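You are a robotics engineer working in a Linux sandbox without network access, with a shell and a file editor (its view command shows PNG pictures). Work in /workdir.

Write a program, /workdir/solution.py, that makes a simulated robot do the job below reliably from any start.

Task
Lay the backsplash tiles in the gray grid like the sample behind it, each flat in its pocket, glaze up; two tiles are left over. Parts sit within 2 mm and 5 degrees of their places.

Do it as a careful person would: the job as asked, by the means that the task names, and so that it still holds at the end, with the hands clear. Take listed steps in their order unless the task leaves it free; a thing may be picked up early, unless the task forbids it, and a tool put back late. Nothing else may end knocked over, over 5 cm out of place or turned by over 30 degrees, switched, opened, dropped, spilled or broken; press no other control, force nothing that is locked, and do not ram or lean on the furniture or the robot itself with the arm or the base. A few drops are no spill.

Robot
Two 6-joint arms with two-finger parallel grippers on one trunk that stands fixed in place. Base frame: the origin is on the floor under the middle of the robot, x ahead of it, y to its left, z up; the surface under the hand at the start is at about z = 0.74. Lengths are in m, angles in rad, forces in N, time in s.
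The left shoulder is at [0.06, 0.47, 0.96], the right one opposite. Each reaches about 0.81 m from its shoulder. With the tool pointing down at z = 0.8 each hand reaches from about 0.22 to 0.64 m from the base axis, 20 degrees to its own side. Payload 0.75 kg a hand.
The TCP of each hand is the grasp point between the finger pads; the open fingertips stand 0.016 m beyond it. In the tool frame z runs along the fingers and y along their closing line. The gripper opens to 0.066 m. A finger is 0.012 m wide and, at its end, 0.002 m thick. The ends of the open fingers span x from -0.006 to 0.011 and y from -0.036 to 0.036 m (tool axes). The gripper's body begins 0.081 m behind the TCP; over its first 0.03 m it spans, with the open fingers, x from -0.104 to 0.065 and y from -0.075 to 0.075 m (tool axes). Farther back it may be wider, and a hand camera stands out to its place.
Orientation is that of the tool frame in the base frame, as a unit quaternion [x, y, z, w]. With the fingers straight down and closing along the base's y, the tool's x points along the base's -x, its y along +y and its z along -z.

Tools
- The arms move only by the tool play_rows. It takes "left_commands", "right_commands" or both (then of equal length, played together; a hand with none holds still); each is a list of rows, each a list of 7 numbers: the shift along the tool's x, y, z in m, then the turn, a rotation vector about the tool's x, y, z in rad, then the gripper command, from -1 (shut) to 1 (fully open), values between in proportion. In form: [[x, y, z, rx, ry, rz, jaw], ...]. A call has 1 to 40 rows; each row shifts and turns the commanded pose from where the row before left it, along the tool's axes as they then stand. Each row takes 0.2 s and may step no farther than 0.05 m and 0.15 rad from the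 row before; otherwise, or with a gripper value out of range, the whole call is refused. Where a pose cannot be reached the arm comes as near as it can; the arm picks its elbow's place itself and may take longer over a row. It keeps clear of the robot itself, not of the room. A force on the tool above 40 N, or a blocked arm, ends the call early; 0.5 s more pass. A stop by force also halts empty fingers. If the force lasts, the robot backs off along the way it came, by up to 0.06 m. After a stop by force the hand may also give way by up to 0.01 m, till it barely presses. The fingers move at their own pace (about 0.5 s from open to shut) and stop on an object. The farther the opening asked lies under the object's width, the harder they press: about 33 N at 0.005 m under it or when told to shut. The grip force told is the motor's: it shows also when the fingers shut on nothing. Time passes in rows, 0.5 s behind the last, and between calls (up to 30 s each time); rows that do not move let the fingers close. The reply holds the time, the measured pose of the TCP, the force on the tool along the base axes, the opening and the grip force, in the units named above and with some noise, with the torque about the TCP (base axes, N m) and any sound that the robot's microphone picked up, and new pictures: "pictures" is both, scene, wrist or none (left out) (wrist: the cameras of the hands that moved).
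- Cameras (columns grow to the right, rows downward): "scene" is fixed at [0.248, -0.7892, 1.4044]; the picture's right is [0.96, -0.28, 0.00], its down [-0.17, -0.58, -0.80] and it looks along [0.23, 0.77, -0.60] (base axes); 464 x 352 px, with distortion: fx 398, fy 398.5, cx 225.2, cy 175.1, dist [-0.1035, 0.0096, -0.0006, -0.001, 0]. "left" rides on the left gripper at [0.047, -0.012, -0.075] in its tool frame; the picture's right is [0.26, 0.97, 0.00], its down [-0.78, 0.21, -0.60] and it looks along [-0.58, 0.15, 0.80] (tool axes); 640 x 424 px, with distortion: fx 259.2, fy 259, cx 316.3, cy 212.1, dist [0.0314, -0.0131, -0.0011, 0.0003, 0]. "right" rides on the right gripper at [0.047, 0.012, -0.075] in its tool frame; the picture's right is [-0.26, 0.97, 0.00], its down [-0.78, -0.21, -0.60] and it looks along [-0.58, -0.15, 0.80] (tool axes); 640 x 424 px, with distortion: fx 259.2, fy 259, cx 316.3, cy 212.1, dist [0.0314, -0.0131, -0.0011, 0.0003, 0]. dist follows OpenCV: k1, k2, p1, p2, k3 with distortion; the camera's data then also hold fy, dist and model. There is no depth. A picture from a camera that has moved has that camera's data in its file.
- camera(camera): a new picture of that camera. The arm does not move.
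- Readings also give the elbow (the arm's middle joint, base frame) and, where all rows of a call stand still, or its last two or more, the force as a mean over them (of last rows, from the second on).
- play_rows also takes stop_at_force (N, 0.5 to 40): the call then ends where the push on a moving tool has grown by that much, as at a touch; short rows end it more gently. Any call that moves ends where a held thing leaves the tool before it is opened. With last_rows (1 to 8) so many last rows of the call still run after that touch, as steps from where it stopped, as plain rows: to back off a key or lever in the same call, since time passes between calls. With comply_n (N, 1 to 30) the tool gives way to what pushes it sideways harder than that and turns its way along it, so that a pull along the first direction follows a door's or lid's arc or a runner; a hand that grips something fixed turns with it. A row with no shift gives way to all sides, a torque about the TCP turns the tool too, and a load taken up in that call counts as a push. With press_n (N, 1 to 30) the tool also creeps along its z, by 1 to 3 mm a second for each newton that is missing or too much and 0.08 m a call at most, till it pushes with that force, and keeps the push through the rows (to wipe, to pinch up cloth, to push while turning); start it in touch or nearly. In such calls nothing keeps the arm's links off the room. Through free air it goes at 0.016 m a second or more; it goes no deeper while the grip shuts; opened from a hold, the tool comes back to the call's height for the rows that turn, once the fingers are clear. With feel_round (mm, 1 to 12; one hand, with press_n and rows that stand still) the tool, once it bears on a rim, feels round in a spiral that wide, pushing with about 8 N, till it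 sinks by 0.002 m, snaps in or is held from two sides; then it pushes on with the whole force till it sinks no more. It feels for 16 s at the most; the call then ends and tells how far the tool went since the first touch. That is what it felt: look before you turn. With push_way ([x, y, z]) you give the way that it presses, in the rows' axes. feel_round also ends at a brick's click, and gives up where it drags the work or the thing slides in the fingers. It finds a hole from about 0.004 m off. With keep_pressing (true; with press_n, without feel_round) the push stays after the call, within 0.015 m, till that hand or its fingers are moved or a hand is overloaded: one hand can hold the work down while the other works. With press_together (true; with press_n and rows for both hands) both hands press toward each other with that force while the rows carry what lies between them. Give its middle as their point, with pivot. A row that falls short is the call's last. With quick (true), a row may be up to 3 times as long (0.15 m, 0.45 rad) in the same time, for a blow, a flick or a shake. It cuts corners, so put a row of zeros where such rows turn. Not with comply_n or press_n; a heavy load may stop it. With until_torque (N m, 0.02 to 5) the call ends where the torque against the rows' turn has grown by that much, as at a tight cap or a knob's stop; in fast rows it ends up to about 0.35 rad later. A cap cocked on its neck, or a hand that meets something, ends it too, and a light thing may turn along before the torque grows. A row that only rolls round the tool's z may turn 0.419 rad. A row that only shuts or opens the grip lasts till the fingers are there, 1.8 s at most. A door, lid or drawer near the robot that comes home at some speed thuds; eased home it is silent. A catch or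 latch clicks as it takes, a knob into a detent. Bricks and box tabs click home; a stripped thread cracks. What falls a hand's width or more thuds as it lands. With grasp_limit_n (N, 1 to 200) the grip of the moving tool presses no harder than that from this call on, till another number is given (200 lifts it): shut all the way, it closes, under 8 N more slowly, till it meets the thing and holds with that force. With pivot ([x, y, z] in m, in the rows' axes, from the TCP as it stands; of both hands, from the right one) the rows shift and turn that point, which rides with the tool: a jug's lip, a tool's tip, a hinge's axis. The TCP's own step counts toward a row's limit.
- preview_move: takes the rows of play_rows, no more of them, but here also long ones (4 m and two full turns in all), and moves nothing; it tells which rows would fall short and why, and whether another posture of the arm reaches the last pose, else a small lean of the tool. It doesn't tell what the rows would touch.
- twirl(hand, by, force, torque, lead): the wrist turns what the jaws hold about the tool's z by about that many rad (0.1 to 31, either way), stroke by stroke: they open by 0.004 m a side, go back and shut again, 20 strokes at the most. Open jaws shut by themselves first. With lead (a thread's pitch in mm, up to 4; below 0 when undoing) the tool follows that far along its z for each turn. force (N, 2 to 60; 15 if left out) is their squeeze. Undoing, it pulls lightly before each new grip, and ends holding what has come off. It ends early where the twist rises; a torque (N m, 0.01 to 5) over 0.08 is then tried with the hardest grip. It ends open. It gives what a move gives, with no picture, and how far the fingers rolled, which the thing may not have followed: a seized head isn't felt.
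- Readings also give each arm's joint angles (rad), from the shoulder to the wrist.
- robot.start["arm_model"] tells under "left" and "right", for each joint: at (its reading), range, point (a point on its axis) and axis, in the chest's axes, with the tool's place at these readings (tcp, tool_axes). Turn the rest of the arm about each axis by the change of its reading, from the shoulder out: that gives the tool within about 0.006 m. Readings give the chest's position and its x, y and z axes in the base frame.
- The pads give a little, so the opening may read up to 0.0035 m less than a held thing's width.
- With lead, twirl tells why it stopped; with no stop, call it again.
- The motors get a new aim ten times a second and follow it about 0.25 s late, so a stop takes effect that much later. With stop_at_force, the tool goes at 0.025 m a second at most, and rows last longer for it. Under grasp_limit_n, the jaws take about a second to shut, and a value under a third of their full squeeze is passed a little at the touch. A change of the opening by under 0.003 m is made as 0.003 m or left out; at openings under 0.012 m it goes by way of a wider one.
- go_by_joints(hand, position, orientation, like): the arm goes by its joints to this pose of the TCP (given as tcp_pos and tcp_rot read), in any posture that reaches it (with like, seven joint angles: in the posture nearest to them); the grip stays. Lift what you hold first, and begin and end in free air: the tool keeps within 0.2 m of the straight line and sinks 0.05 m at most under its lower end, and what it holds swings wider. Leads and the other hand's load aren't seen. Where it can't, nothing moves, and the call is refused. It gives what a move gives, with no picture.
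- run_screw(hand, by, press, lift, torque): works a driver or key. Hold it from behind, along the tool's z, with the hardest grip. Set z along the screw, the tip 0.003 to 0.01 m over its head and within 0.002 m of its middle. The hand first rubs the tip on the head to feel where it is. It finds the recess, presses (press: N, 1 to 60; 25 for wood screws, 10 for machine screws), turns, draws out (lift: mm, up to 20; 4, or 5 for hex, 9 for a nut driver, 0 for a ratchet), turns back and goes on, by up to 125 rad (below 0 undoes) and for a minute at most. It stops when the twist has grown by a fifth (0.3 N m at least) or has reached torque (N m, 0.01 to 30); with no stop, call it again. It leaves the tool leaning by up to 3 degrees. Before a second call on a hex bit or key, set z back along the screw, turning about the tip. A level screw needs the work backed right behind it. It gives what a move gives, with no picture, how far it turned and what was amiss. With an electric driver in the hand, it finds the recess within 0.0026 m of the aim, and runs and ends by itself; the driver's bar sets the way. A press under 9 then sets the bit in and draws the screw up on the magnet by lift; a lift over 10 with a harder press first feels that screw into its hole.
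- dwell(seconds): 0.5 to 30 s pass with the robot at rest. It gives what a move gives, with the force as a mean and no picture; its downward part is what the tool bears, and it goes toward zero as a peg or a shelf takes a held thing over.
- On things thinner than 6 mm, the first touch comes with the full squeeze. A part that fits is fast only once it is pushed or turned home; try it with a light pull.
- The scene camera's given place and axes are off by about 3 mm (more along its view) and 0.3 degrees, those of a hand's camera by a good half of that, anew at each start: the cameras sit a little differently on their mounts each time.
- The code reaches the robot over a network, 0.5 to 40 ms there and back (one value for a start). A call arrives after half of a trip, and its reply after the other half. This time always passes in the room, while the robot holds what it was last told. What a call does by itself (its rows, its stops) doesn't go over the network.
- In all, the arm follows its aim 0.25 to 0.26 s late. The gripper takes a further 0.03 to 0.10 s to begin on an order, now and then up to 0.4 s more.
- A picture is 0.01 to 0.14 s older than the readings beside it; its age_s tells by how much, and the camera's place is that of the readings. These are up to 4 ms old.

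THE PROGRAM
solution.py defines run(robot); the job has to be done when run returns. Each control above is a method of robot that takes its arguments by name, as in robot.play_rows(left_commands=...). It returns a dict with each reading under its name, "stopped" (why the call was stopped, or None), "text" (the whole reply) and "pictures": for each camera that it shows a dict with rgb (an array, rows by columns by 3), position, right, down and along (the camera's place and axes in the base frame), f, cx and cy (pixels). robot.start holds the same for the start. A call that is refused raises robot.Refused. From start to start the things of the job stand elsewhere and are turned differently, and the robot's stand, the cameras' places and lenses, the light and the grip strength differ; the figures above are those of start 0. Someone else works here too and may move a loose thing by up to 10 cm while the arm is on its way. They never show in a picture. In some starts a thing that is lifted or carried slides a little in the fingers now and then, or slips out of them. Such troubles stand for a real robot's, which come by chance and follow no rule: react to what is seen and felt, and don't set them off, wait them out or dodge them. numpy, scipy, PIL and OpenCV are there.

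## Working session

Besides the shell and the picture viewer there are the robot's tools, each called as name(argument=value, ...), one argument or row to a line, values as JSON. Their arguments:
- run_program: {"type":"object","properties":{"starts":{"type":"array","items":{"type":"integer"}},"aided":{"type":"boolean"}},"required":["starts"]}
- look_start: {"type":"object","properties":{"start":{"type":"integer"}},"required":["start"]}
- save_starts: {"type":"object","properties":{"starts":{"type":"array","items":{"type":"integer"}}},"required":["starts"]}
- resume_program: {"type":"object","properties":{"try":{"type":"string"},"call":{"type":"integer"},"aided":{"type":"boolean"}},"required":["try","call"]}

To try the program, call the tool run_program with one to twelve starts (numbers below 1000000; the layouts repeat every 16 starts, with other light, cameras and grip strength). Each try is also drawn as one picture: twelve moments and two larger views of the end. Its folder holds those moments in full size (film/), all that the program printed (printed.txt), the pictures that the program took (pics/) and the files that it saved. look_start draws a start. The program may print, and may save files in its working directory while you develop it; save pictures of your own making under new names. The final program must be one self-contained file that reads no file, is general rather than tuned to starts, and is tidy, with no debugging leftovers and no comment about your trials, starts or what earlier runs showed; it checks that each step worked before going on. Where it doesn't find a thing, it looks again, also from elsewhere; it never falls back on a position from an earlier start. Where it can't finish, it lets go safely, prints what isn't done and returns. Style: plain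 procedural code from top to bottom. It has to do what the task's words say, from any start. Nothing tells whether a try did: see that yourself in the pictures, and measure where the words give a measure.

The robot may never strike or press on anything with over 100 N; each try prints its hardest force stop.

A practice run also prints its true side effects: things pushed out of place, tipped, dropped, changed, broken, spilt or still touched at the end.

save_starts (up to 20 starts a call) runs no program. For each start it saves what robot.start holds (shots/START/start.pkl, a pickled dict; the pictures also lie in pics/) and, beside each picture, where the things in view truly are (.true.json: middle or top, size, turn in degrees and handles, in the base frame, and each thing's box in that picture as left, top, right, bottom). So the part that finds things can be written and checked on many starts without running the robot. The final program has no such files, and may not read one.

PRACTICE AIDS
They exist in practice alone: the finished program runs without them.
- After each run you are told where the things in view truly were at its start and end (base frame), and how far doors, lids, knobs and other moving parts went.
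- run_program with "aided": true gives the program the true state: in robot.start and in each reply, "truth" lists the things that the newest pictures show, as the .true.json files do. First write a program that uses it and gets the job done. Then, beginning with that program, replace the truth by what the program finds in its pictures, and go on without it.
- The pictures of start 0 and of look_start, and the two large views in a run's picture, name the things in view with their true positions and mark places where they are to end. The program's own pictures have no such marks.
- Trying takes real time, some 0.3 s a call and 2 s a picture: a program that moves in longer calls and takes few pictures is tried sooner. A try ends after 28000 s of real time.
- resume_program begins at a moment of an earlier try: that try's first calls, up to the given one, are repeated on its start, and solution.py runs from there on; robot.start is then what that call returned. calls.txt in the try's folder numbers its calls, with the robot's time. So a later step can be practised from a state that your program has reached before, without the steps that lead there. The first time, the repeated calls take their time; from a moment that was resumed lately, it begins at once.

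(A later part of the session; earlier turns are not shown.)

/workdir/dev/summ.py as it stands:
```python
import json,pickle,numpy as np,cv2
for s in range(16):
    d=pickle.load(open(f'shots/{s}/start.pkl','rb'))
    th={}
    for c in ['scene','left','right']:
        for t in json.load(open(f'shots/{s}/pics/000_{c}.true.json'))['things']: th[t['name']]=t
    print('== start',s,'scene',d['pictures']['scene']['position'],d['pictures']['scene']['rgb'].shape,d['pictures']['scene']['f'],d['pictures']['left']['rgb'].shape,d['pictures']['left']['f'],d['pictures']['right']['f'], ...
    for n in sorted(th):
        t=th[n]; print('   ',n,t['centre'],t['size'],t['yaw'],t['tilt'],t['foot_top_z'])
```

View /workdir/dev/sc0.png

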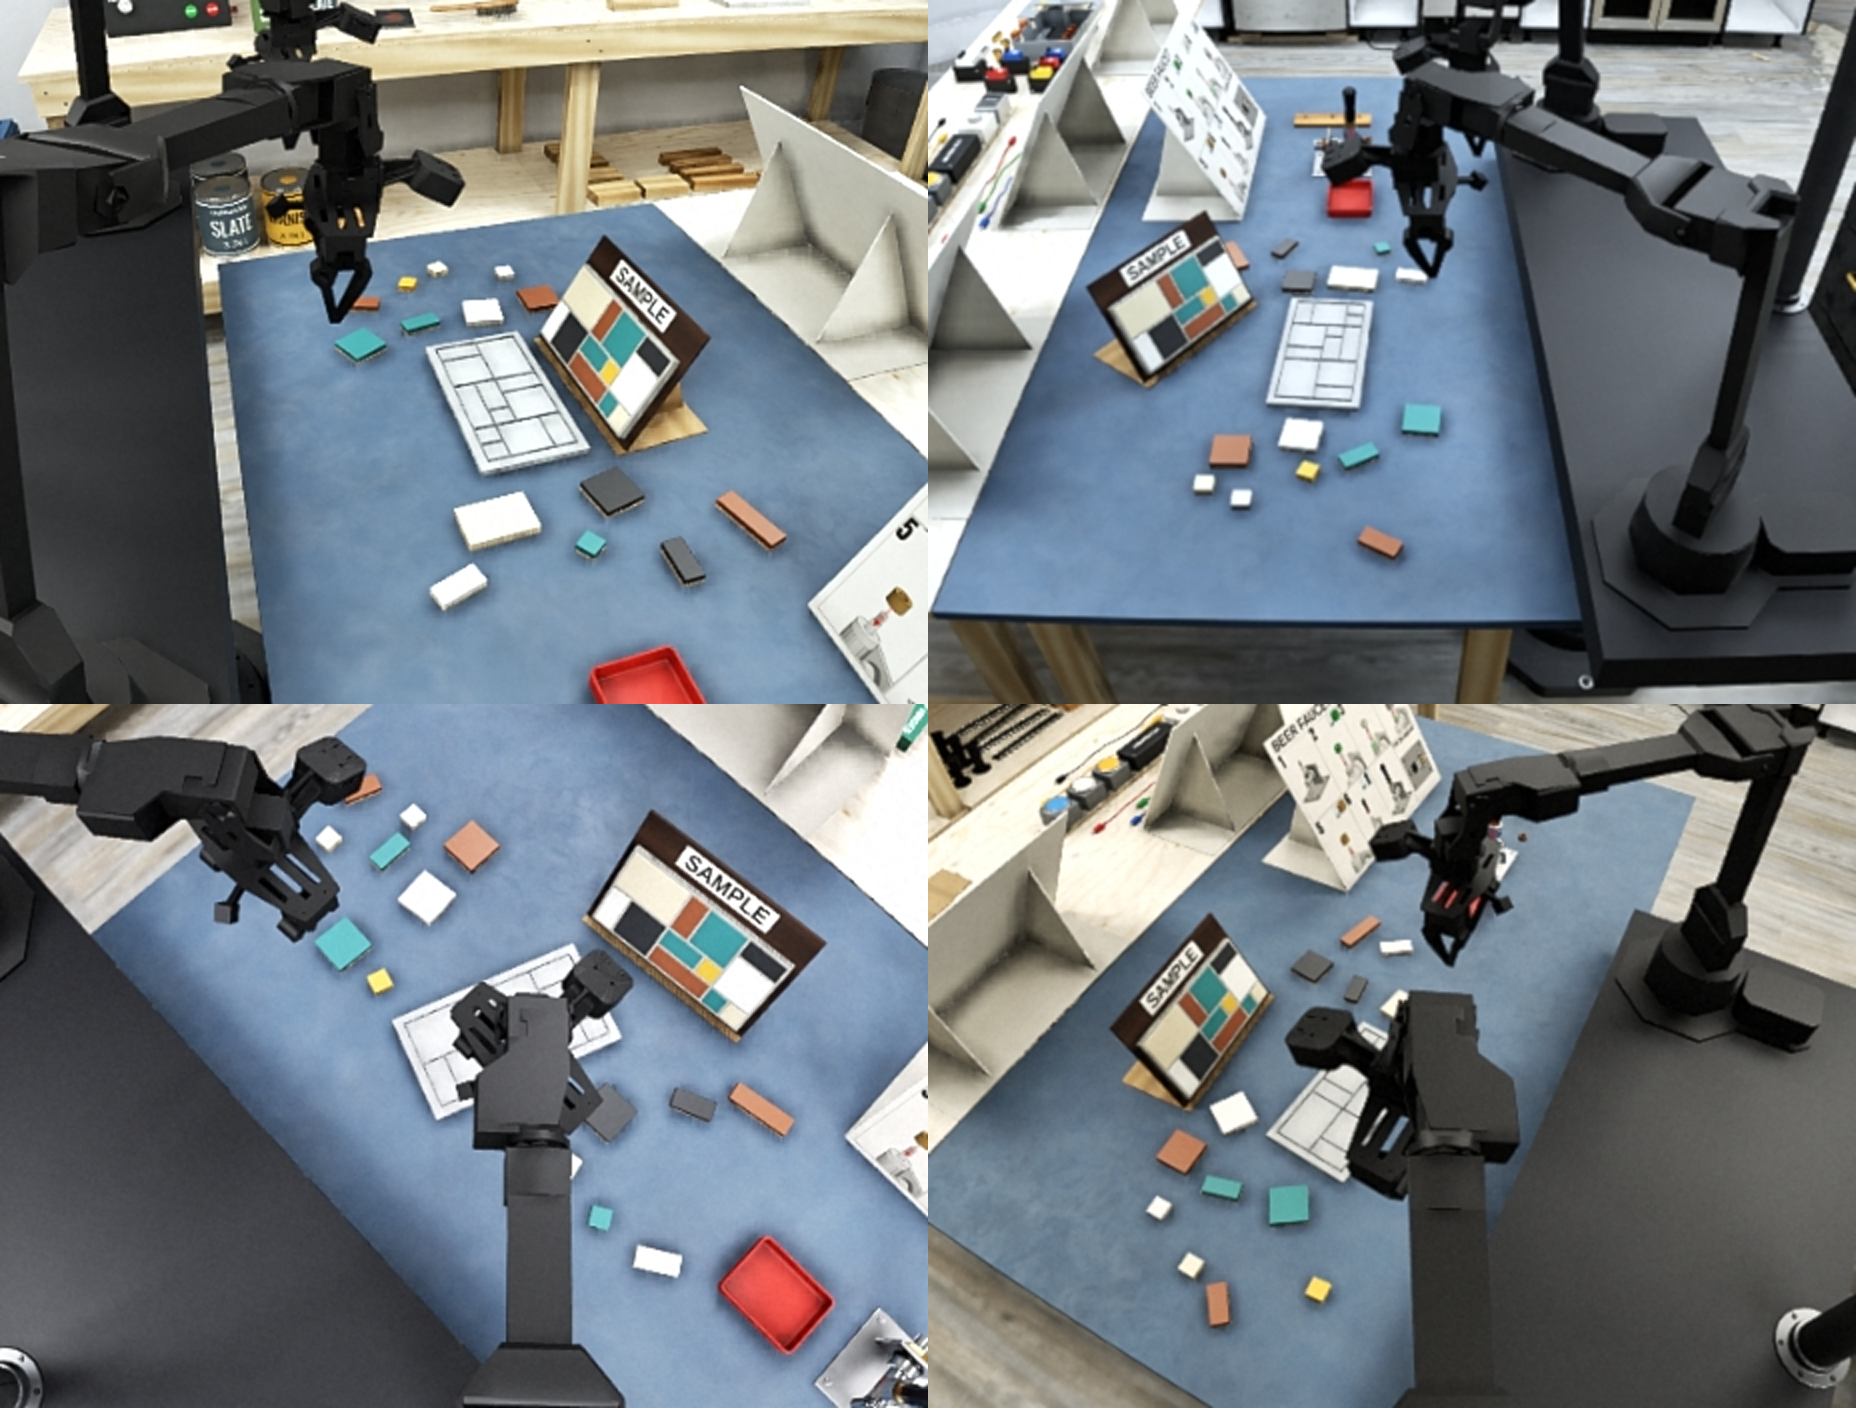

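View /workdir/dev/sc1.png

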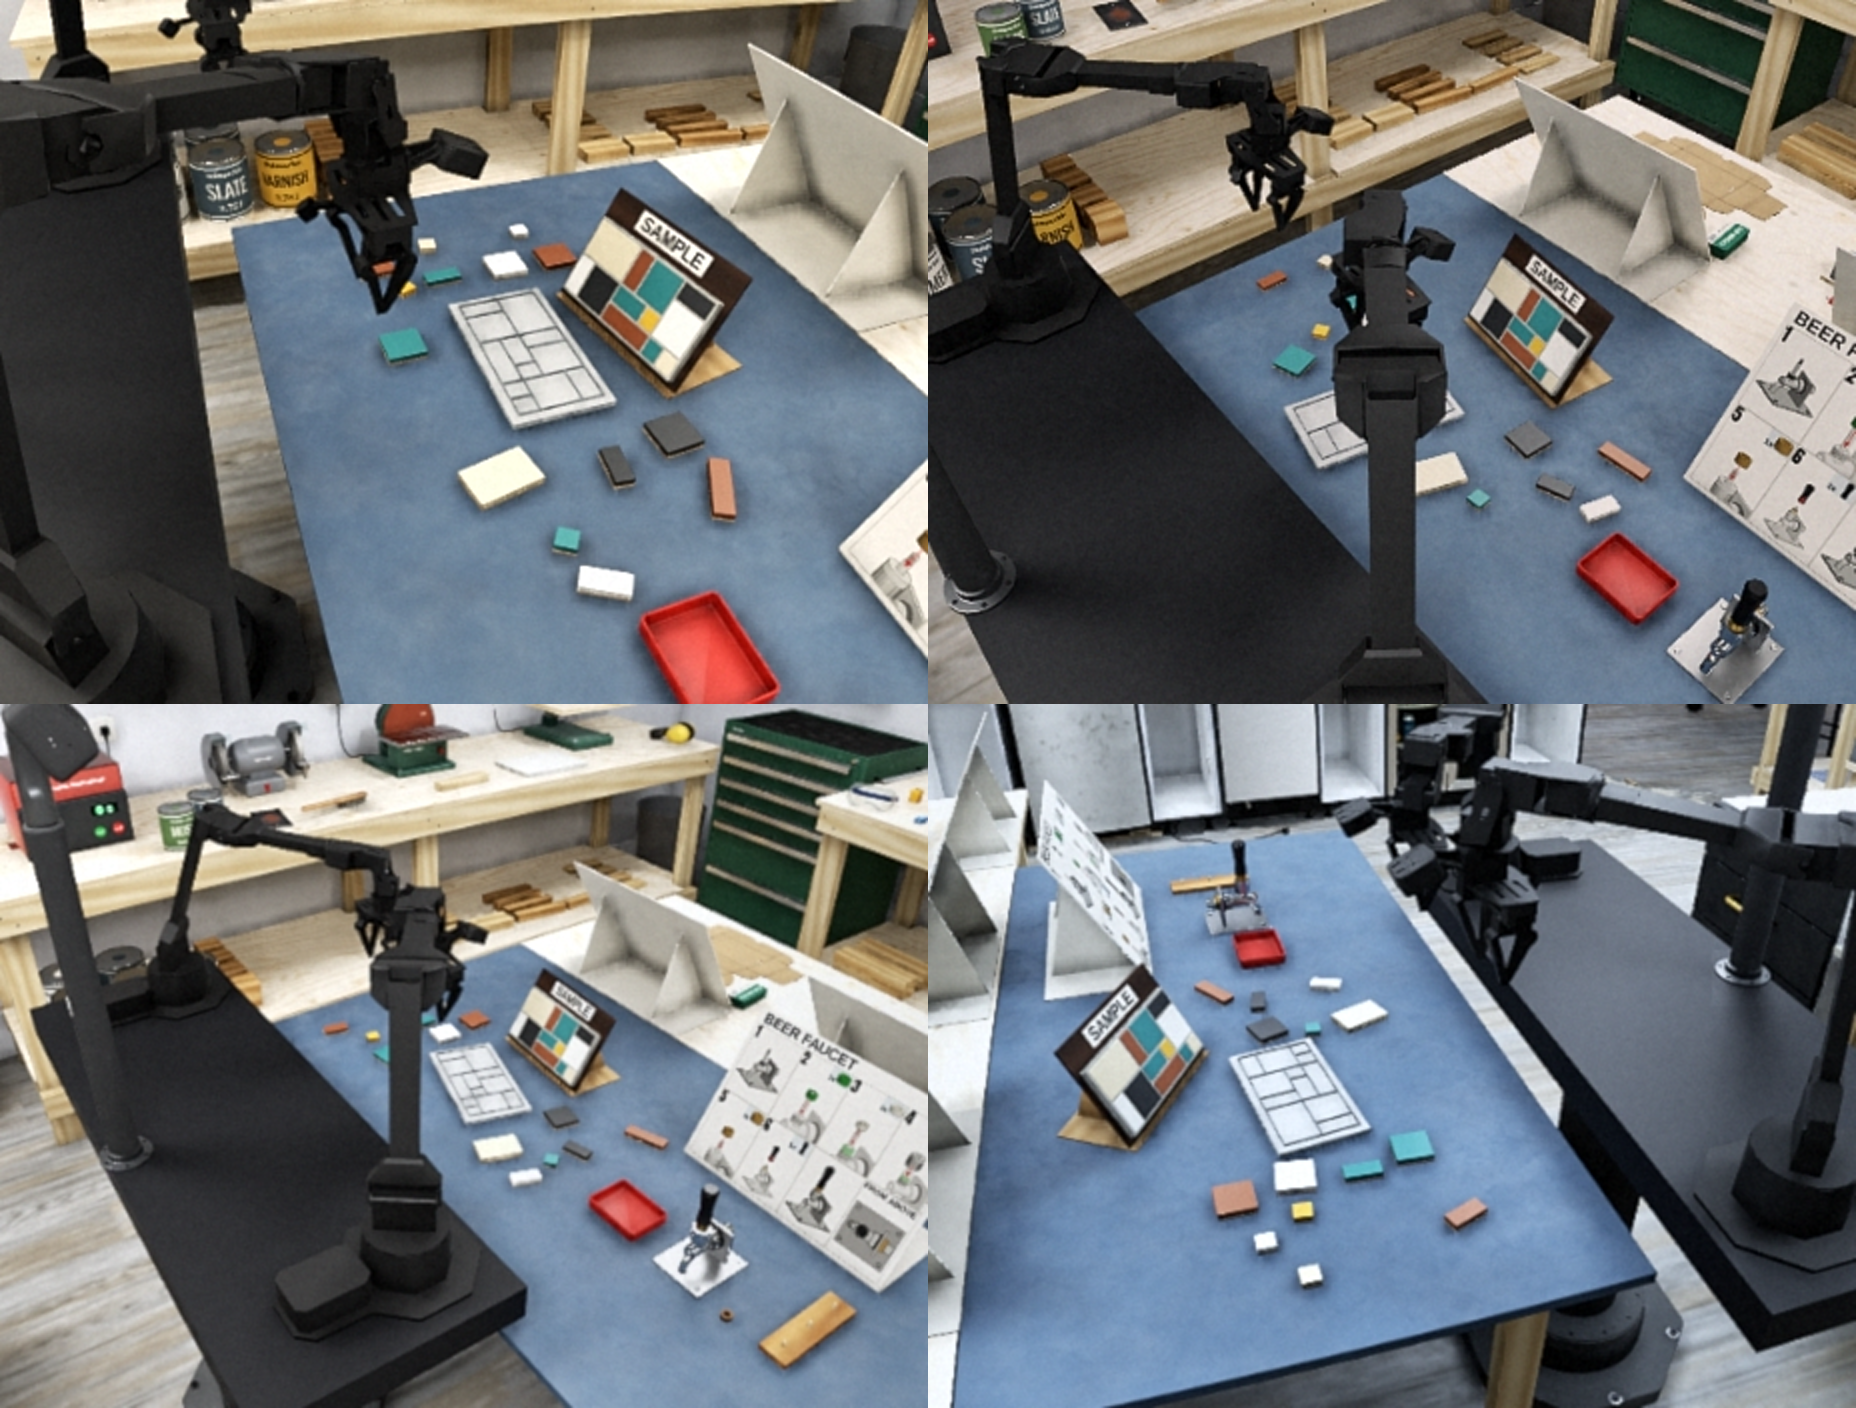

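View /workdir/dev/sc2.png

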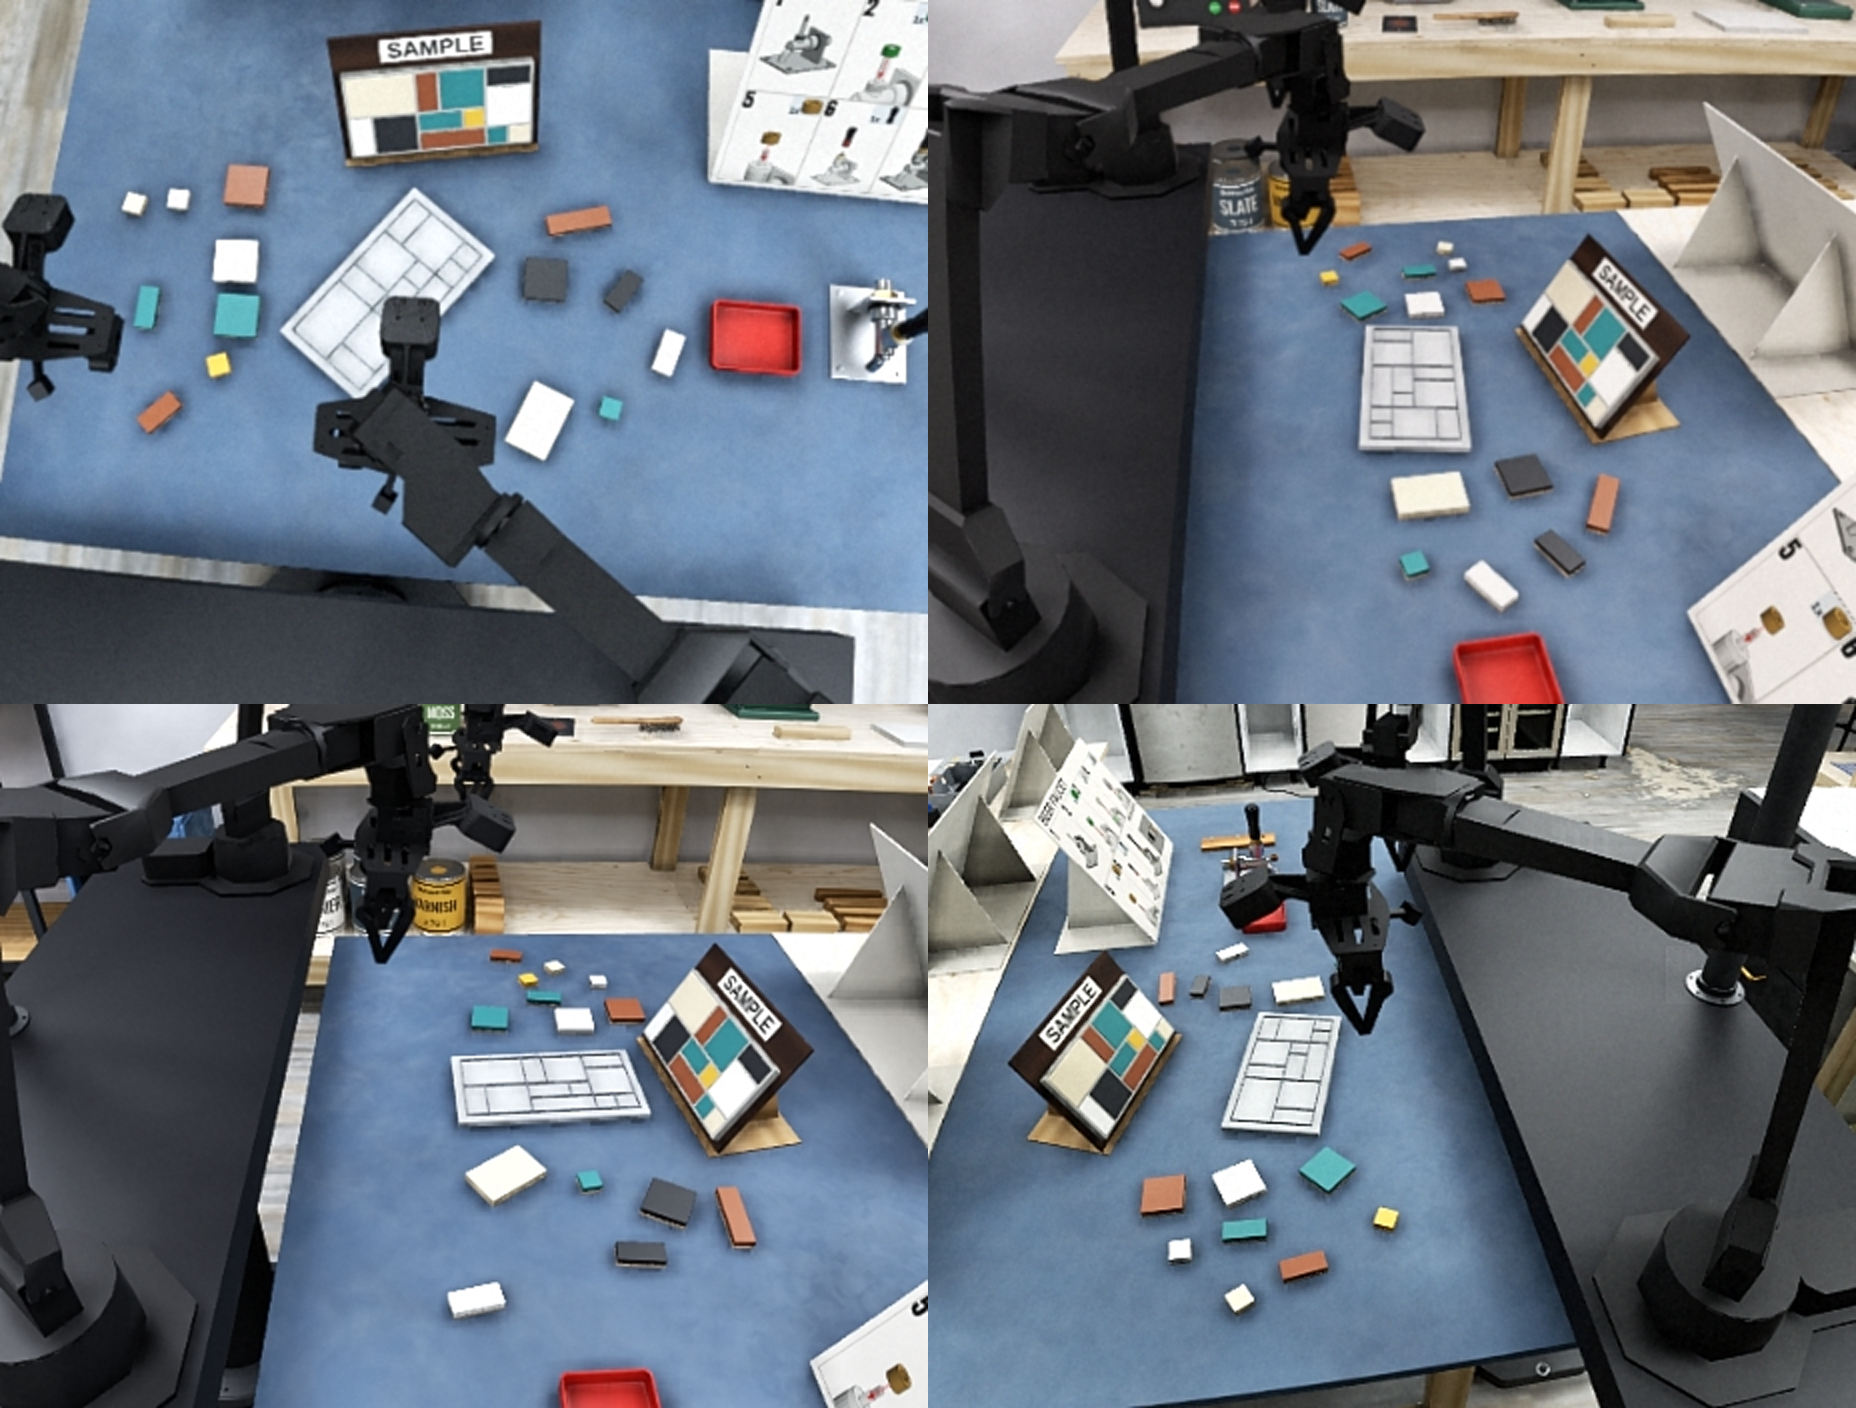

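View /workdir/dev/sc3.png

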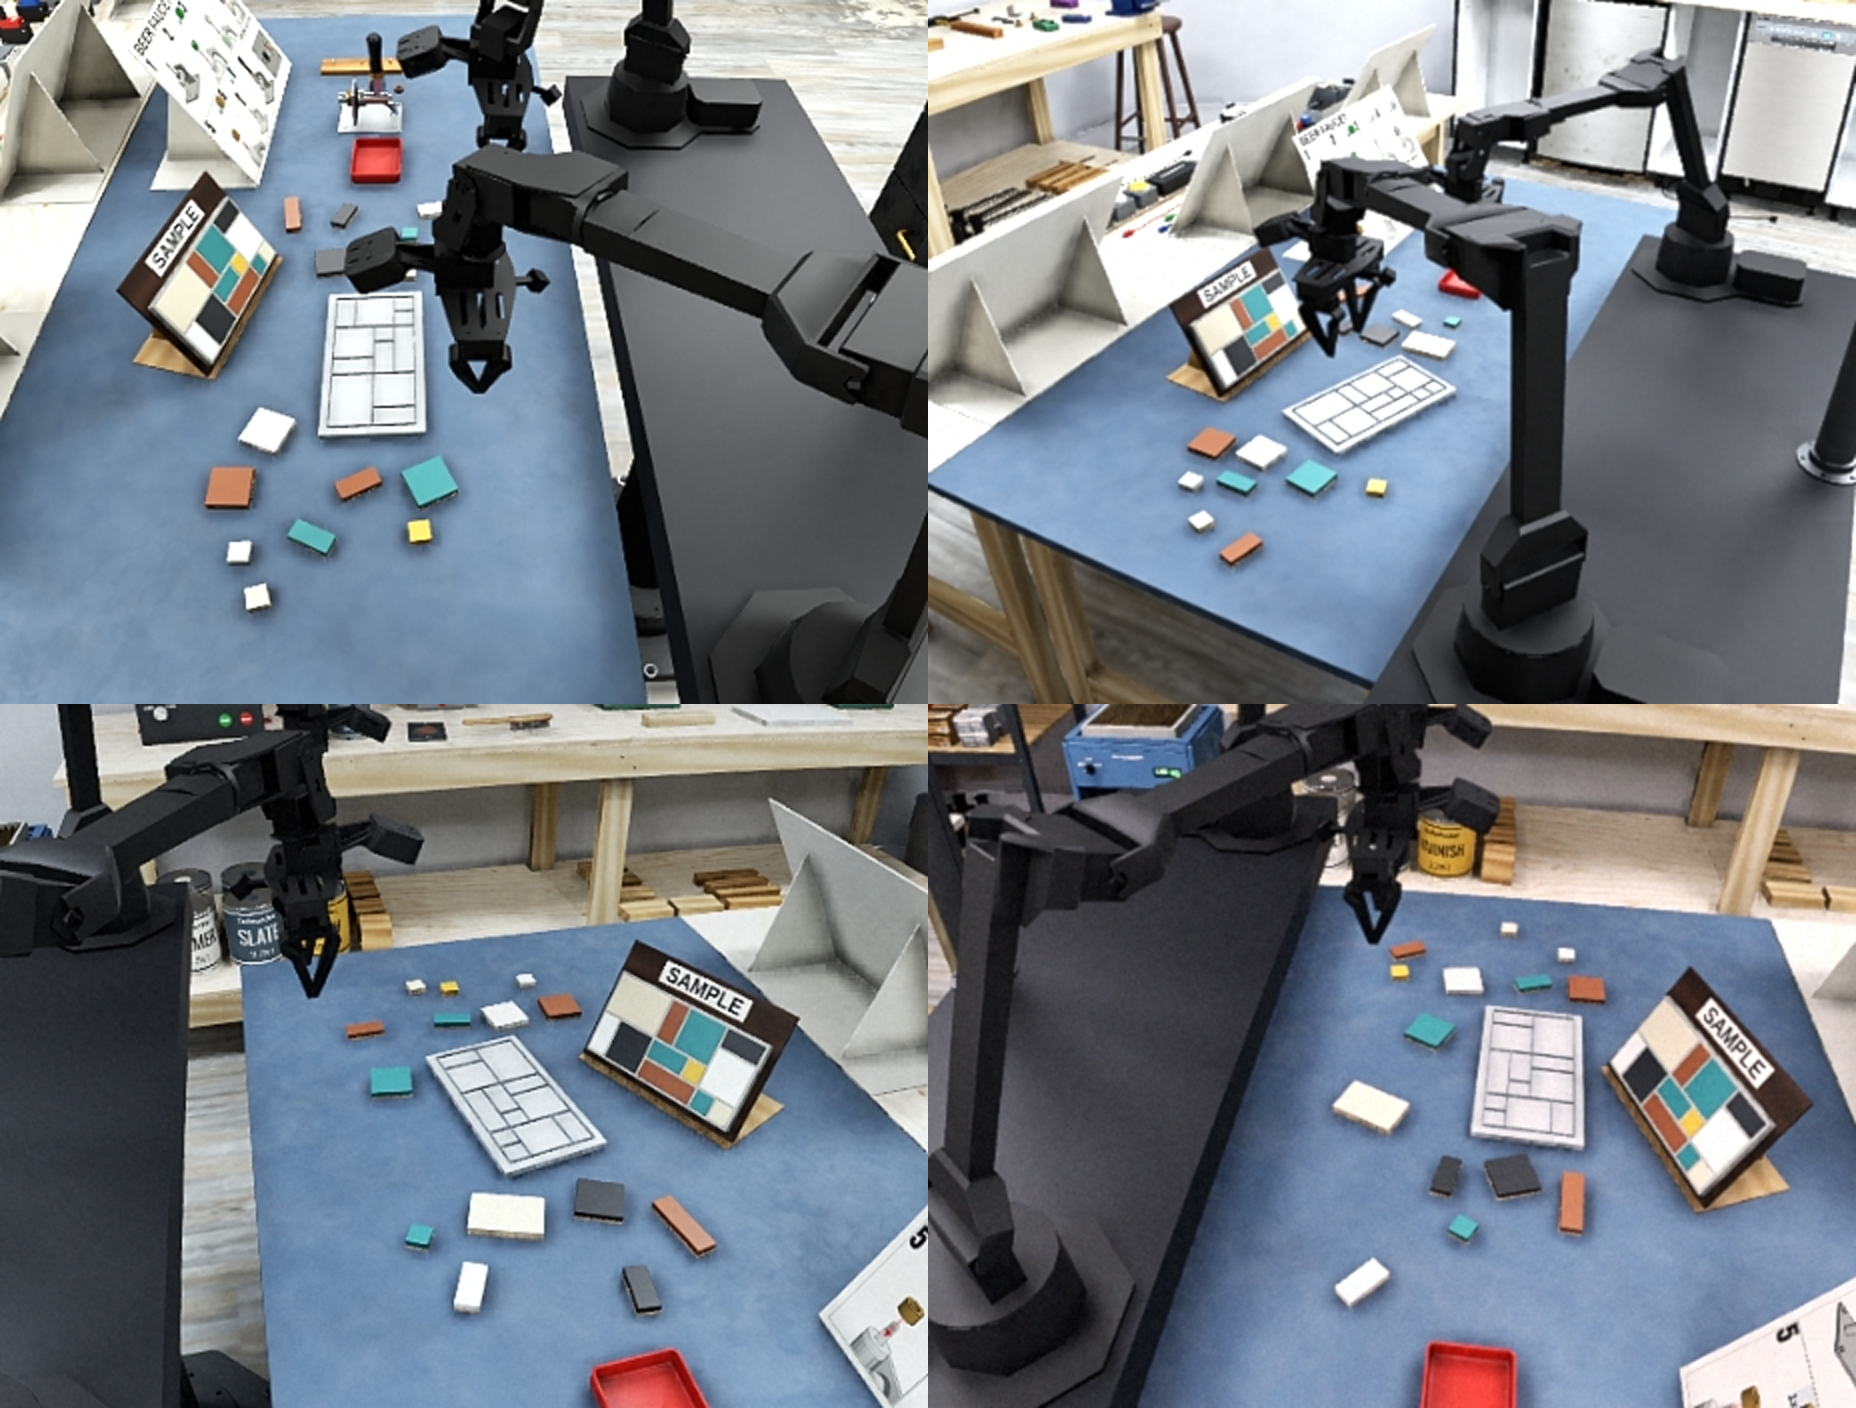

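```bash
cd /workdir; python3 dev/summ.py | tail -n +148 | sed 's/, 0.746\]/]/; s/, 0.012\]/]/; s/0 \[0.74, 0.752\]//' | grep -E '==|grid|sample|long|square black|short white|short brown|small cream'
```

```text
    mosaic sample [0.714, -0.075, 0.817] [0.248, 0.127, 0.154] -83.0 0 [0.74, 0.894]
    short brown tile [0.426, 0.292] [0.053, 0.025] 33.0 
    short white tile [0.484, -0.389] [0.053, 0.025] -59.0 
    small cream tile [0.582, 0.282] [0.025, 0.025] -110.0 
    square black tile [0.56, -0.248] [0.053, 0.053] -84.0 
== start 10 scene [ 0.3656 -0.8144  1.4016] (352, 464, 3) 382.9 (424, 640, 3) 259.2 259.2 [0.4303, 0.2619, 1.0174] [0.3252, -0.1383, 1.0379] [0.0, 0.0001, 0.9601] [0.06, 0.47, 0.0]
    laying grid [0.522, -0.036, 0.748] [0.248, 0.136, 0.016] 2.0 0 [0.74, 0.756]
    long brown tile [0.705, -0.269] [0.081, 0.025] -93.0 
    short brown tile [0.498, 0.309] [0.053, 0.025] -10.0 
    short white tile [0.408, -0.365] [0.053, 0.025] 12.0 
    small cream tile [0.575, 0.269] [0.025, 0.025] -64.0 
    square black tile [0.634, -0.244] [0.053, 0.053] -118.0 
== start 11 scene [0.4256 0.7356 1.4553] (352, 464, 3) 346.1 (424, 640, 3) 259.2 259.2 [0.3614, 0.2105, 1.0452] [0.2777, -0.0786, 1.0556] [0.0002, -0.0, 0.9599] [0.06, 0.47, 0.0]
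    laying grid [0.449, -0.016, 0.748] [0.248, 0.136, 0.016] -104.0 0 [0.74, 0.756]
    long brown tile [0.641, -0.247] [0.081, 0.025] -87.0 
    short brown tile [0.448, 0.315] [0.053, 0.025] 9.0 
    short white tile [0.53, -0.338] [0.053, 0.025] 26.0 
    small cream tile [0.521, 0.347] [0.025, 0.025] -62.0 
    square black tile [0.525, -0.203] [0.053, 0.053] -89.0 
== start 12 scene [0.4031 0.6346 1.5291] (352, 464, 3) 369.1 (424, 640, 3) 259.2 259.2 [0.374, 0.1852, 0.9868] [0.3388, -0.0952, 1.0313] [0.0002, -0.0001, 0.96] [0.06, 0.47, 0.0]
    laying grid [0.501, -0.007, 0.748] [0.248, 0.136, 0.016] -88.0 0 [0.74, 0.756]
    long brown tile [0.652, -0.319] [0.081, 0.025] -80.0 
    short brown tile [0.51, 0.186] [0.053, 0.025] 27.0 
    short white tile [0.418, -0.326] [0.053, 0.025] 12.0 
    small cream tile [0.612, 0.328] [0.025, 0.025] -165.0 
    square black tile [0.575, -0.203] [0.053, 0.053] -81.0 
== start 13 scene [-0.0717  1.0492  1.5605] (352, 464, 3) 440.7 (424, 640, 3) 259.2 259.2 [0.3828, 0.2473, 1.0064] [0.3441, -0.0715, 0.9699] [-0.0002, 0.0, 0.9598] [0.06, 0.47, 0.0]
    laying grid [0.454, 0.038, 0.748] [0.248, 0.136, 0.016] -112.0 0 [0.74, 0.756]
    long brown tile [0.646, -0.263] [0.081, 0.025] -121.0 
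    mosaic sample [0.718, 0.009, 0.817] [0.248, 0.127, 0.154] -95.0 0 [0.74, 0.894]
    short brown tile [0.453, 0.401] [0.053, 0.025] -106.0 
    short white tile [0.514, -0.222] [0.053, 0.025] 161.0 
    small cream tile [0.528, 0.384] [0.025, 0.025] -110.0 
    square black tile [0.534, -0.151] [0.053, 0.053] -98.0 
== start 14 scene [ 0.3075 -0.7813  1.3941] (352, 464, 3) 406.7 (424, 640, 3) 259.2 259.2 [0.3625, 0.208, 1.0541] [0.3417, -0.0856, 1.0142] [0.0001, 0.0001, 0.9601] [0.06, 0.47, 0.0]
    laying grid [0.578, -0.006, 0.748] [0.248, 0.136, 0.016] -81.0 0 [0.74, 0.756]
    long brown tile [0.695, -0.259] [0.081, 0.025] -78.0 
    short brown tile [0.421, 0.196] [0.053, 0.025] 2.0 
    short white tile [0.452, -0.282] [0.053, 0.025] 65.0 
    small cream tile [0.517, 0.297] [0.025, 0.025] -80.0 
    square black tile [0.621, -0.202] [0.053, 0.053] -114.0 
== start 15 scene [ 0.4283 -0.7978  1.4734] (352, 464, 3) 408.2 (424, 640, 3) 259.2 259.2 [0.3227, 0.1446, 1.0292] [0.3394, -0.0946, 1.0324] [0.0001, 0.0003, 0.96] [0.06, 0.47, 0.0]
    laying grid [0.53, 0.001, 0.748] [0.248, 0.136, 0.016] -93.0 0 [0.74, 0.756]
    long brown tile [0.575, -0.209] [0.081, 0.025] -94.0 
    mosaic sample [0.73, -0.066, 0.817] [0.248, 0.127, 0.154] -68.0 0 [0.74, 0.894]
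    short brown tile [0.343, 0.255] [0.053, 0.025] 29.0 
    short white tile [0.356, -0.34] [0.053, 0.025] -131.0 
    small cream tile [0.501, 0.336] [0.025, 0.025] 86.0 
    square black tile [0.508, -0.179] [0.053, 0.053] 109.0 
```

```bash
cd /workdir; cat > dev/camerr.py <<'E'
import json,pickle,numpy as np,cv2
from scipy.optimize import least_squares
from scipy.spatial.transform import Rotation as Ro
def proj(p,R,c,P):
    K=np.array([[p['f'],0,p['cx']],[0,p['fy'],p['cy']],[0,0,1]])
    Q=(P-c)@R
    return cv2.projectPoints(Q,np.zeros(3),np.zeros(3),K,np.array(p['dist'],float))[0][:,0]
def corners(t):
    a=np.radians(t['yaw']);Rz=Ro.from_rotvec([0,0,a]).as_matrix()
    s=np.array([[i,j,k] for i in(-.5,.5) for j in(-.5,.5) for k in(-.5,.5)])*t['size']
    return s@Rz.T+t['centre']
for s in range(16):
    d=pickle.load(open(f'shots/{s}/start.pkl','rb'))
    for c in ['scene','left','right']:
        p=d['pictures'][c]
        R=np.array([p['right'],p['down'],p['along']]).T
        th=[t for t in json.load(open(f'shots/{s}/pics/000_{c}.true.json'))['things'] if 'box' in t and 'sample' not in t['name']]
        def res(x):
            R2=Ro.from_rotvec(x[:3]).as_matrix()@R
            r=[]
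            for t in th:
                u=proj(p,R2,p['position']+x[3:],corners(t))
                r+=list(np.r_[u.min(0),u.max(0)]-t['box'])
            return np.array(r)
        o=least_squares(res,np.zeros(6),loss='soft_l1')
        extra=''
        if c!='scene':
            tcp=np.array(d[c+'_tcp_pos']); 
            dt=Ro.from_rotvec(o.x[:3]).as_matrix()@(tcp-p['position'])+p['position']+o.x[3:]-tcp
            extra=f'tcp {np.round(dt*1000,1)} {p["dist"]} {p["cx"]} {p["cy"]}'
        print(s,c,len(th),np.round(np.degrees(o.x[:3]),2),np.round(o.x[3:]*1000,1),np.round(np.median(np.abs(o.fun)),2),extra)
E
python3 dev/camerr.py
```

```text
0 scene 13 [-0.13 -0.41 -0.09] [-4.3 -2.7  4.5] 0.3 
0 left 10 [-2.06  1.61 -1.06] [6.3 9.1 9.3] 0.68 tcp [4.3 5.5 7.6] [ 0.0314 -0.0131 -0.0011  0.0003  0.    ] 316.3 212.1
0 right 11 [ 1.26  4.76 -4.09] [  7.1 -11.2   9.8] 0.73 tcp [ -0.4 -12.5   6. ] [ 0.0314 -0.0131 -0.0011  0.0003  0.    ] 316.3 212.1
1 scene 15 [-0.19 -0.29  0.16] [0.6 2.4 4. ] 0.38 
1 left 11 [-2.05  2.46 -4.18] [2.6 3.9 5.9] 0.42 tcp [ 0.2 -2.1  3.6] [ 0.0314 -0.0131 -0.0011  0.0003  0.    ] 316.3 212.1
1 right 10 [ 1.93  0.47 -2.4 ] [1.  0.4 4.4] 0.69 tcp [-0.2  0.9  3.6] [ 0.0314 -0.0131 -0.0011  0.0003  0.    ] 316.3 212.1
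2 scene 15 [-0.62 -0.37 -0.16] [-14.3  12.5   6.6] 0.42 
2 left 12 [-0.99 -1.92  3.61] [-9.6  1.7 -3.9] 0.64 tcp [-7.9  3.3 -2.6] [ 0.0314 -0.0131 -0.0011  0.0003  0.    ] 316.3 212.1
2 right 10 [ 1.46 -0.37 -0.79] [-2.3  1.9  3.8] 0.7 tcp [-2.   3.2  3.8] [ 0.0314 -0.0131 -0.0011  0.0003  0.    ] 316.3 212.1
3 scene 12 [ 0.21 -0.75 -0.16] [-18.4 -11.7   5.8] 0.28 
3 left 8 [ 1.65 -6.08 -1.18] [-7.6 -3.3 -4.3] 0.58 tcp [ 0.4 -2.2  1.3] [ 0.0314 -0.0131 -0.0011  0.0003  0.    ] 316.3 212.1
3 right 10 [1.99 1.12 1.02] [-1.5  1.9  9.9] 0.76 tcp [-2.8  5.4  8.6] [ 0.0314 -0.0131 -0.0011  0.0003  0.    ] 316.3 212.1
4 scene 13 [-0.16 -0.25  0.12] [ 0.3 -0.2  3.2] 0.35 
4 left 9 [-1.4  -1.71 -0.42] [-9.4 -3.7  0.4] 0.59 tcp [-7.  -5.8  1.5] [ 0.0314 -0.0131 -0.0011  0.0003  0.    ] 316.3 212.1
4 right 9 [-0.55 -0.78  3.42] [ 2.6 -5.2  0.7] 0.85 tcp [ 4.3 -3.1  1.5] [ 0.0314 -0.0131 -0.0011  0.0003  0.    ] 316.3 212.1
5 scene 11 [-0.24 -0.89 -0.41] [-22.4  14.8  -0.9] 0.31 
5 left 11 [-4.2  -1.22 -0.93] [-7.9 24.9 -0.5] 0.88 tcp [-6.1 18.6 -0.3] [ 0.0314 -0.0131 -0.0011  0.0003  0.    ] 316.3 212.1
5 right 10 [-1.04  4.71  0.39] [ 9.9 -2.3  9.6] 1.78 tcp [ 3.6 -3.4  6.2] [ 0.0314 -0.0131 -0.0011  0.0003  0.    ] 316.3 212.1
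6 scene 13 [ 0.38 -0.52  0.22] [ -7.6 -10.1  -9.8] 0.41 
6 left 9 [-4.2  2.9  0.7] [ 0.7 17.5  8. ] 0.58 tcp [-3.4 12.4  4.9] [ 0.0314 -0.0131 -0.0011  0.0003  0.    ] 316.3 212.1
6 right 9 [-0.61 -2.27  0.85] [-8.6 -2.3 -1.7] 1.02 tcp [-5.4 -2.3  0.3] [ 0.0314 -0.0131 -0.0011  0.0003  0.    ] 316.3 212.1
7 scene 14 [ 0.09  0.11 -0.01] [7.2 3.7 4.3] 0.24 
7 left 10 [1.94 0.42 0.92] [5.7 4.1 4.2] 0.63 tcp [4.9 7.4 4.4] [ 0.0314 -0.0131 -0.0011  0.0003  0.    ] 316.3 212.1
7 right 9 [-1.01 -3.36 -0.48] [-6.4  7.6 -4.3] 0.68 tcp [-2.2  5.9 -1.2] [ 0.0314 -0.0131 -0.0011  0.0003  0.    ] 316.3 212.1
8 scene 15 [-0.54  0.21 -0.09] [1.1 5.5 9.5] 0.37 
8 left 9 [-5.26 -0.78 -1.28] [-5.5 10.1  0.5] 0.48 tcp [-4.2  2.1  0.3] [ 0.0314 -0.0131 -0.0011  0.0003  0.    ] 316.3 212.1
8 right 12 [-0.98 -1.86  0.81] [-3.3 -2.8  2.6] 1.03 tcp [-0.7 -3.4  4.3] [ 0.0314 -0.0131 -0.0011  0.0003  0.    ] 316.3 212.1
9 scene 15 [-0.13 -0.5   0.43] [-2.3  0.4 -0.2] 0.42 
9 left 10 [-0.66  1.53 -1.15] [ 5.6  7.1 10.6] 0.53 tcp [3.8 5.3 9.2] [ 0.0314 -0.0131 -0.0011  0.0003  0.    ] 316.3 212.1
9 right 8 [ 5.17  2.58 -1.71] [-2.2 -5.2  6.6] 0.52 tcp [-6.   0.4  3.6] [ 0.0314 -0.0131 -0.0011  0.0003  0.    ] 316.3 212.1
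10 scene 15 [ 0.02 -0.3   0.03] [-1.8 -2.4  2.8] 0.3 
10 left 9 [-5.39  3.99  0.18] [14.6 18.3 11.5] 0.6 tcp [ 9.2 11.1  7.7] [ 0.0314 -0.0131 -0.0011  0.0003  0.    ] 316.3 212.1
10 right 10 [1.46 3.21 1.24] [ 2.8 -6.3  6.9] 0.61 tcp [-1.2 -3.4  4.2] [ 0.0314 -0.0131 -0.0011  0.0003  0.    ] 316.3 212.1
11 scene 14 [ 0.21  0.12 -0.23] [2.5 2.3 4.1] 0.36 
11 left 10 [ 0.13 -0.12 -3.23] [ 2.6 25.1  7.5] 0.83 tcp [ 3.4 22.6  7.6] [ 0.0314 -0.0131 -0.0011  0.0003  0.    ] 316.3 212.1
11 right 11 [-0.8  -0.49  0.5 ] [-0.2 -1.8  2.9] 0.78 tcp [ 0.6 -2.5  3.5] [ 0.0314 -0.0131 -0.0011  0.0003  0.    ] 316.3 212.1
12 scene 15 [-0.05  0.51 -0.22] [ 9.4 -1.1  2.7] 0.25 
12 left 9 [ 0.46 -0.79  0.26] [ 3.5  2.7 13. ] 0.53 tcp [ 4.5  3.5 13.8] [ 0.0314 -0.0131 -0.0011  0.0003  0.    ] 316.3 212.1
12 right 11 [-2.89 -4.05 -1.69] [-0.8  6.5 -1.7] 0.71 tcp [3.9 1.4 2.5] [ 0.0314 -0.0131 -0.0011  0.0003  0.    ] 316.3 212.1
13 scene 15 [-0.46 -0.37 -0.06] [-3.2 -3.6 -0. ] 0.4 
13 left 9 [-1.08  0.57 -0.91] [10.4 15.7 11.4] 0.72 tcp [ 9.9 13.5 10.8] [ 0.0314 -0.0131 -0.0011  0.0003  0.    ] 316.3 212.1
13 right 9 [ 4.86 -1.53 -1.52] [-13.1 -18.5  -7.3] 0.98 tcp [-11.4 -13.3  -6.9] [ 0.0314 -0.0131 -0.0011  0.0003  0.    ] 316.3 212.1
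14 scene 13 [-0.01 -0.01 -0.04] [ 1.4 -0.3  2.4] 0.32 
14 left 8 [-2.09  0.13  1.04] [3.3 6.5 2. ] 0.66 tcp [2.9 4.6 1.5] [ 0.0314 -0.0131 -0.0011  0.0003  0.    ] 316.3 212.1
14 right 10 [-0.22 -2.49  0.62] [-6.9 -0.8 -2. ] 0.65 tcp [-3.5 -0.6  0.1] [ 0.0314 -0.0131 -0.0011  0.0003  0.    ] 316.3 212.1
15 scene 15 [ 0.14  0.01 -0.11] [1.2 0.2 8.5] 0.4 
15 left 13 [-1.93  2.42  0.79] [-0.9  1.6  5.4] 0.57 tcp [-4.3 -0.4  3.1] [ 0.0314 -0.0131 -0.0011  0.0003  0.    ] 316.3 212.1
15 right 10 [-1.28 -1.93  1.62] [1.5 0.7 2.3] 0.46 tcp [4.4 0.4 4.2] [ 0.0314 -0.0131 -0.0011  0.0003  0.    ] 316.3 212.1
```

```bash
cd /workdir; cat > solution.py <<'E'
import numpy as np, pickle, time
from scipy.spatial.transform import Rotation as Ro
LOG=[]
def tool(yaw,tilt):
    R0=np.diag([-1.,1,-1])
    return Ro.from_rotvec([0,0,yaw]).as_matrix()@Ro.from_rotvec([0,-tilt,0]).as_matrix()@R0
def run(robot):
    st=robot.start
    cmd={h:(np.array(st[h+'_tcp_pos']),Ro.from_quat(st[h+'_tcp_rot']).as_matrix()) for h in('left','right')}
    def rows(h,p,R,jaw,step=0.03,ang=0.14):
        p0,R0=cmd[h]
        rv=Ro.from_matrix(R0.T@R).as_rotvec()
        n=int(max(1,np.ceil(np.linalg.norm(p-p0)/step),np.ceil(np.linalg.norm(rv)/ang)))
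        out=[]
        for i in range(n):
            Ri=R0@Ro.from_rotvec(rv*i/n).as_matrix()
            out.append([*(Ri.T@(p-p0)/n),*(rv/n),jaw])
        return [[float(v) for v in r] for r in out]
    def go(h,p,R,jaw=1.,pic='wrist',**k):
        p=np.array(p,float)
        rr=rows(h,p,R,jaw)+[[0,0,0,0,0,0,jaw]]*2
        r=robot.play_rows(**{h+'_commands':rr},pictures=pic,**k)
        cmd[h]=(p,R)
        q=np.array(r[h+'_tcp_pos']);Q=Ro.from_quat(r[h+'_tcp_rot']).as_matrix()
        print(h,p,'err',np.round((q-p)*1000,1),np.round(np.degrees(Ro.from_matrix(Q@R.T).as_rotvec()),2),r[h+'_joint angles'],r[h+'_wrist_force'],r['stopped'],r['clock'])
        LOG.append((h,p,R,r))
        return r
    print([a for a in dir(robot) if not a.startswith('_')])
    print(st.get('truth'))
    r=go('left',[0.3,0.3,1.0],tool(0,0))
    print(r['text']);print(r.keys())
    go('right',[0.40,-0.14,0.92],tool(0,0))
    go('right',[0.45,-0.12,0.86],tool(0,0))
    go('right',[0.47,-0.12,0.81],tool(0,0))
    go('right',[0.47,-0.12,0.79],tool(0,0),pic='both')
    go('right',[0.47,-0.12,0.79],tool(0,0),jaw=0.62)
    go('right',[0.47,-0.12,0.79],tool(0,0),jaw=-0.24)
    go('right',[0.47,-0.12,0.79],tool(0,0),jaw=-1,pic='both')
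    go('right',[0.47,-0.14,0.80],tool(0,0.5),pic='both')
    go('right',[0.47,-0.14,0.85],tool(0,0))
    go('right',[0.40,-0.2,0.85],tool(0,0))
    go('right',[0.41,-0.255,0.80],tool(0,0))
    go('right',[0.41,-0.255,0.79],tool(0,0.6),pic='both')
    go('right',[0.41,-0.2,0.88],tool(0,0))
    go('right',[0.41,-0.2,0.88],tool(1.57,0))
    try:
        r=robot.preview_move(right_commands=rows('right',np.array([0.41,-0.2,0.88]),tool(3.14,0),1.))
        print(r['text'])
        r=robot.preview_move(right_commands=rows('right',np.array([0.6,0.,0.8]),tool(1.57,0),1.))
        print(r['text']);print(r.keys())
    except Exception as e: print(e)
    go('right',[0.41,-0.2,0.88],tool(3.14,0),pic='both')
    r=go('right',[0.50,-0.1,0.84],tool(3.14,-0.55),pic='both')
    r=go('right',[0.53,-0.08,0.80],tool(3.14,-0.55),pic='both')
    print(r['text']);print(r.get('truth'))
    pickle.dump(LOG,open('log.pkl','wb'))
E
```

```text
(no output)
```

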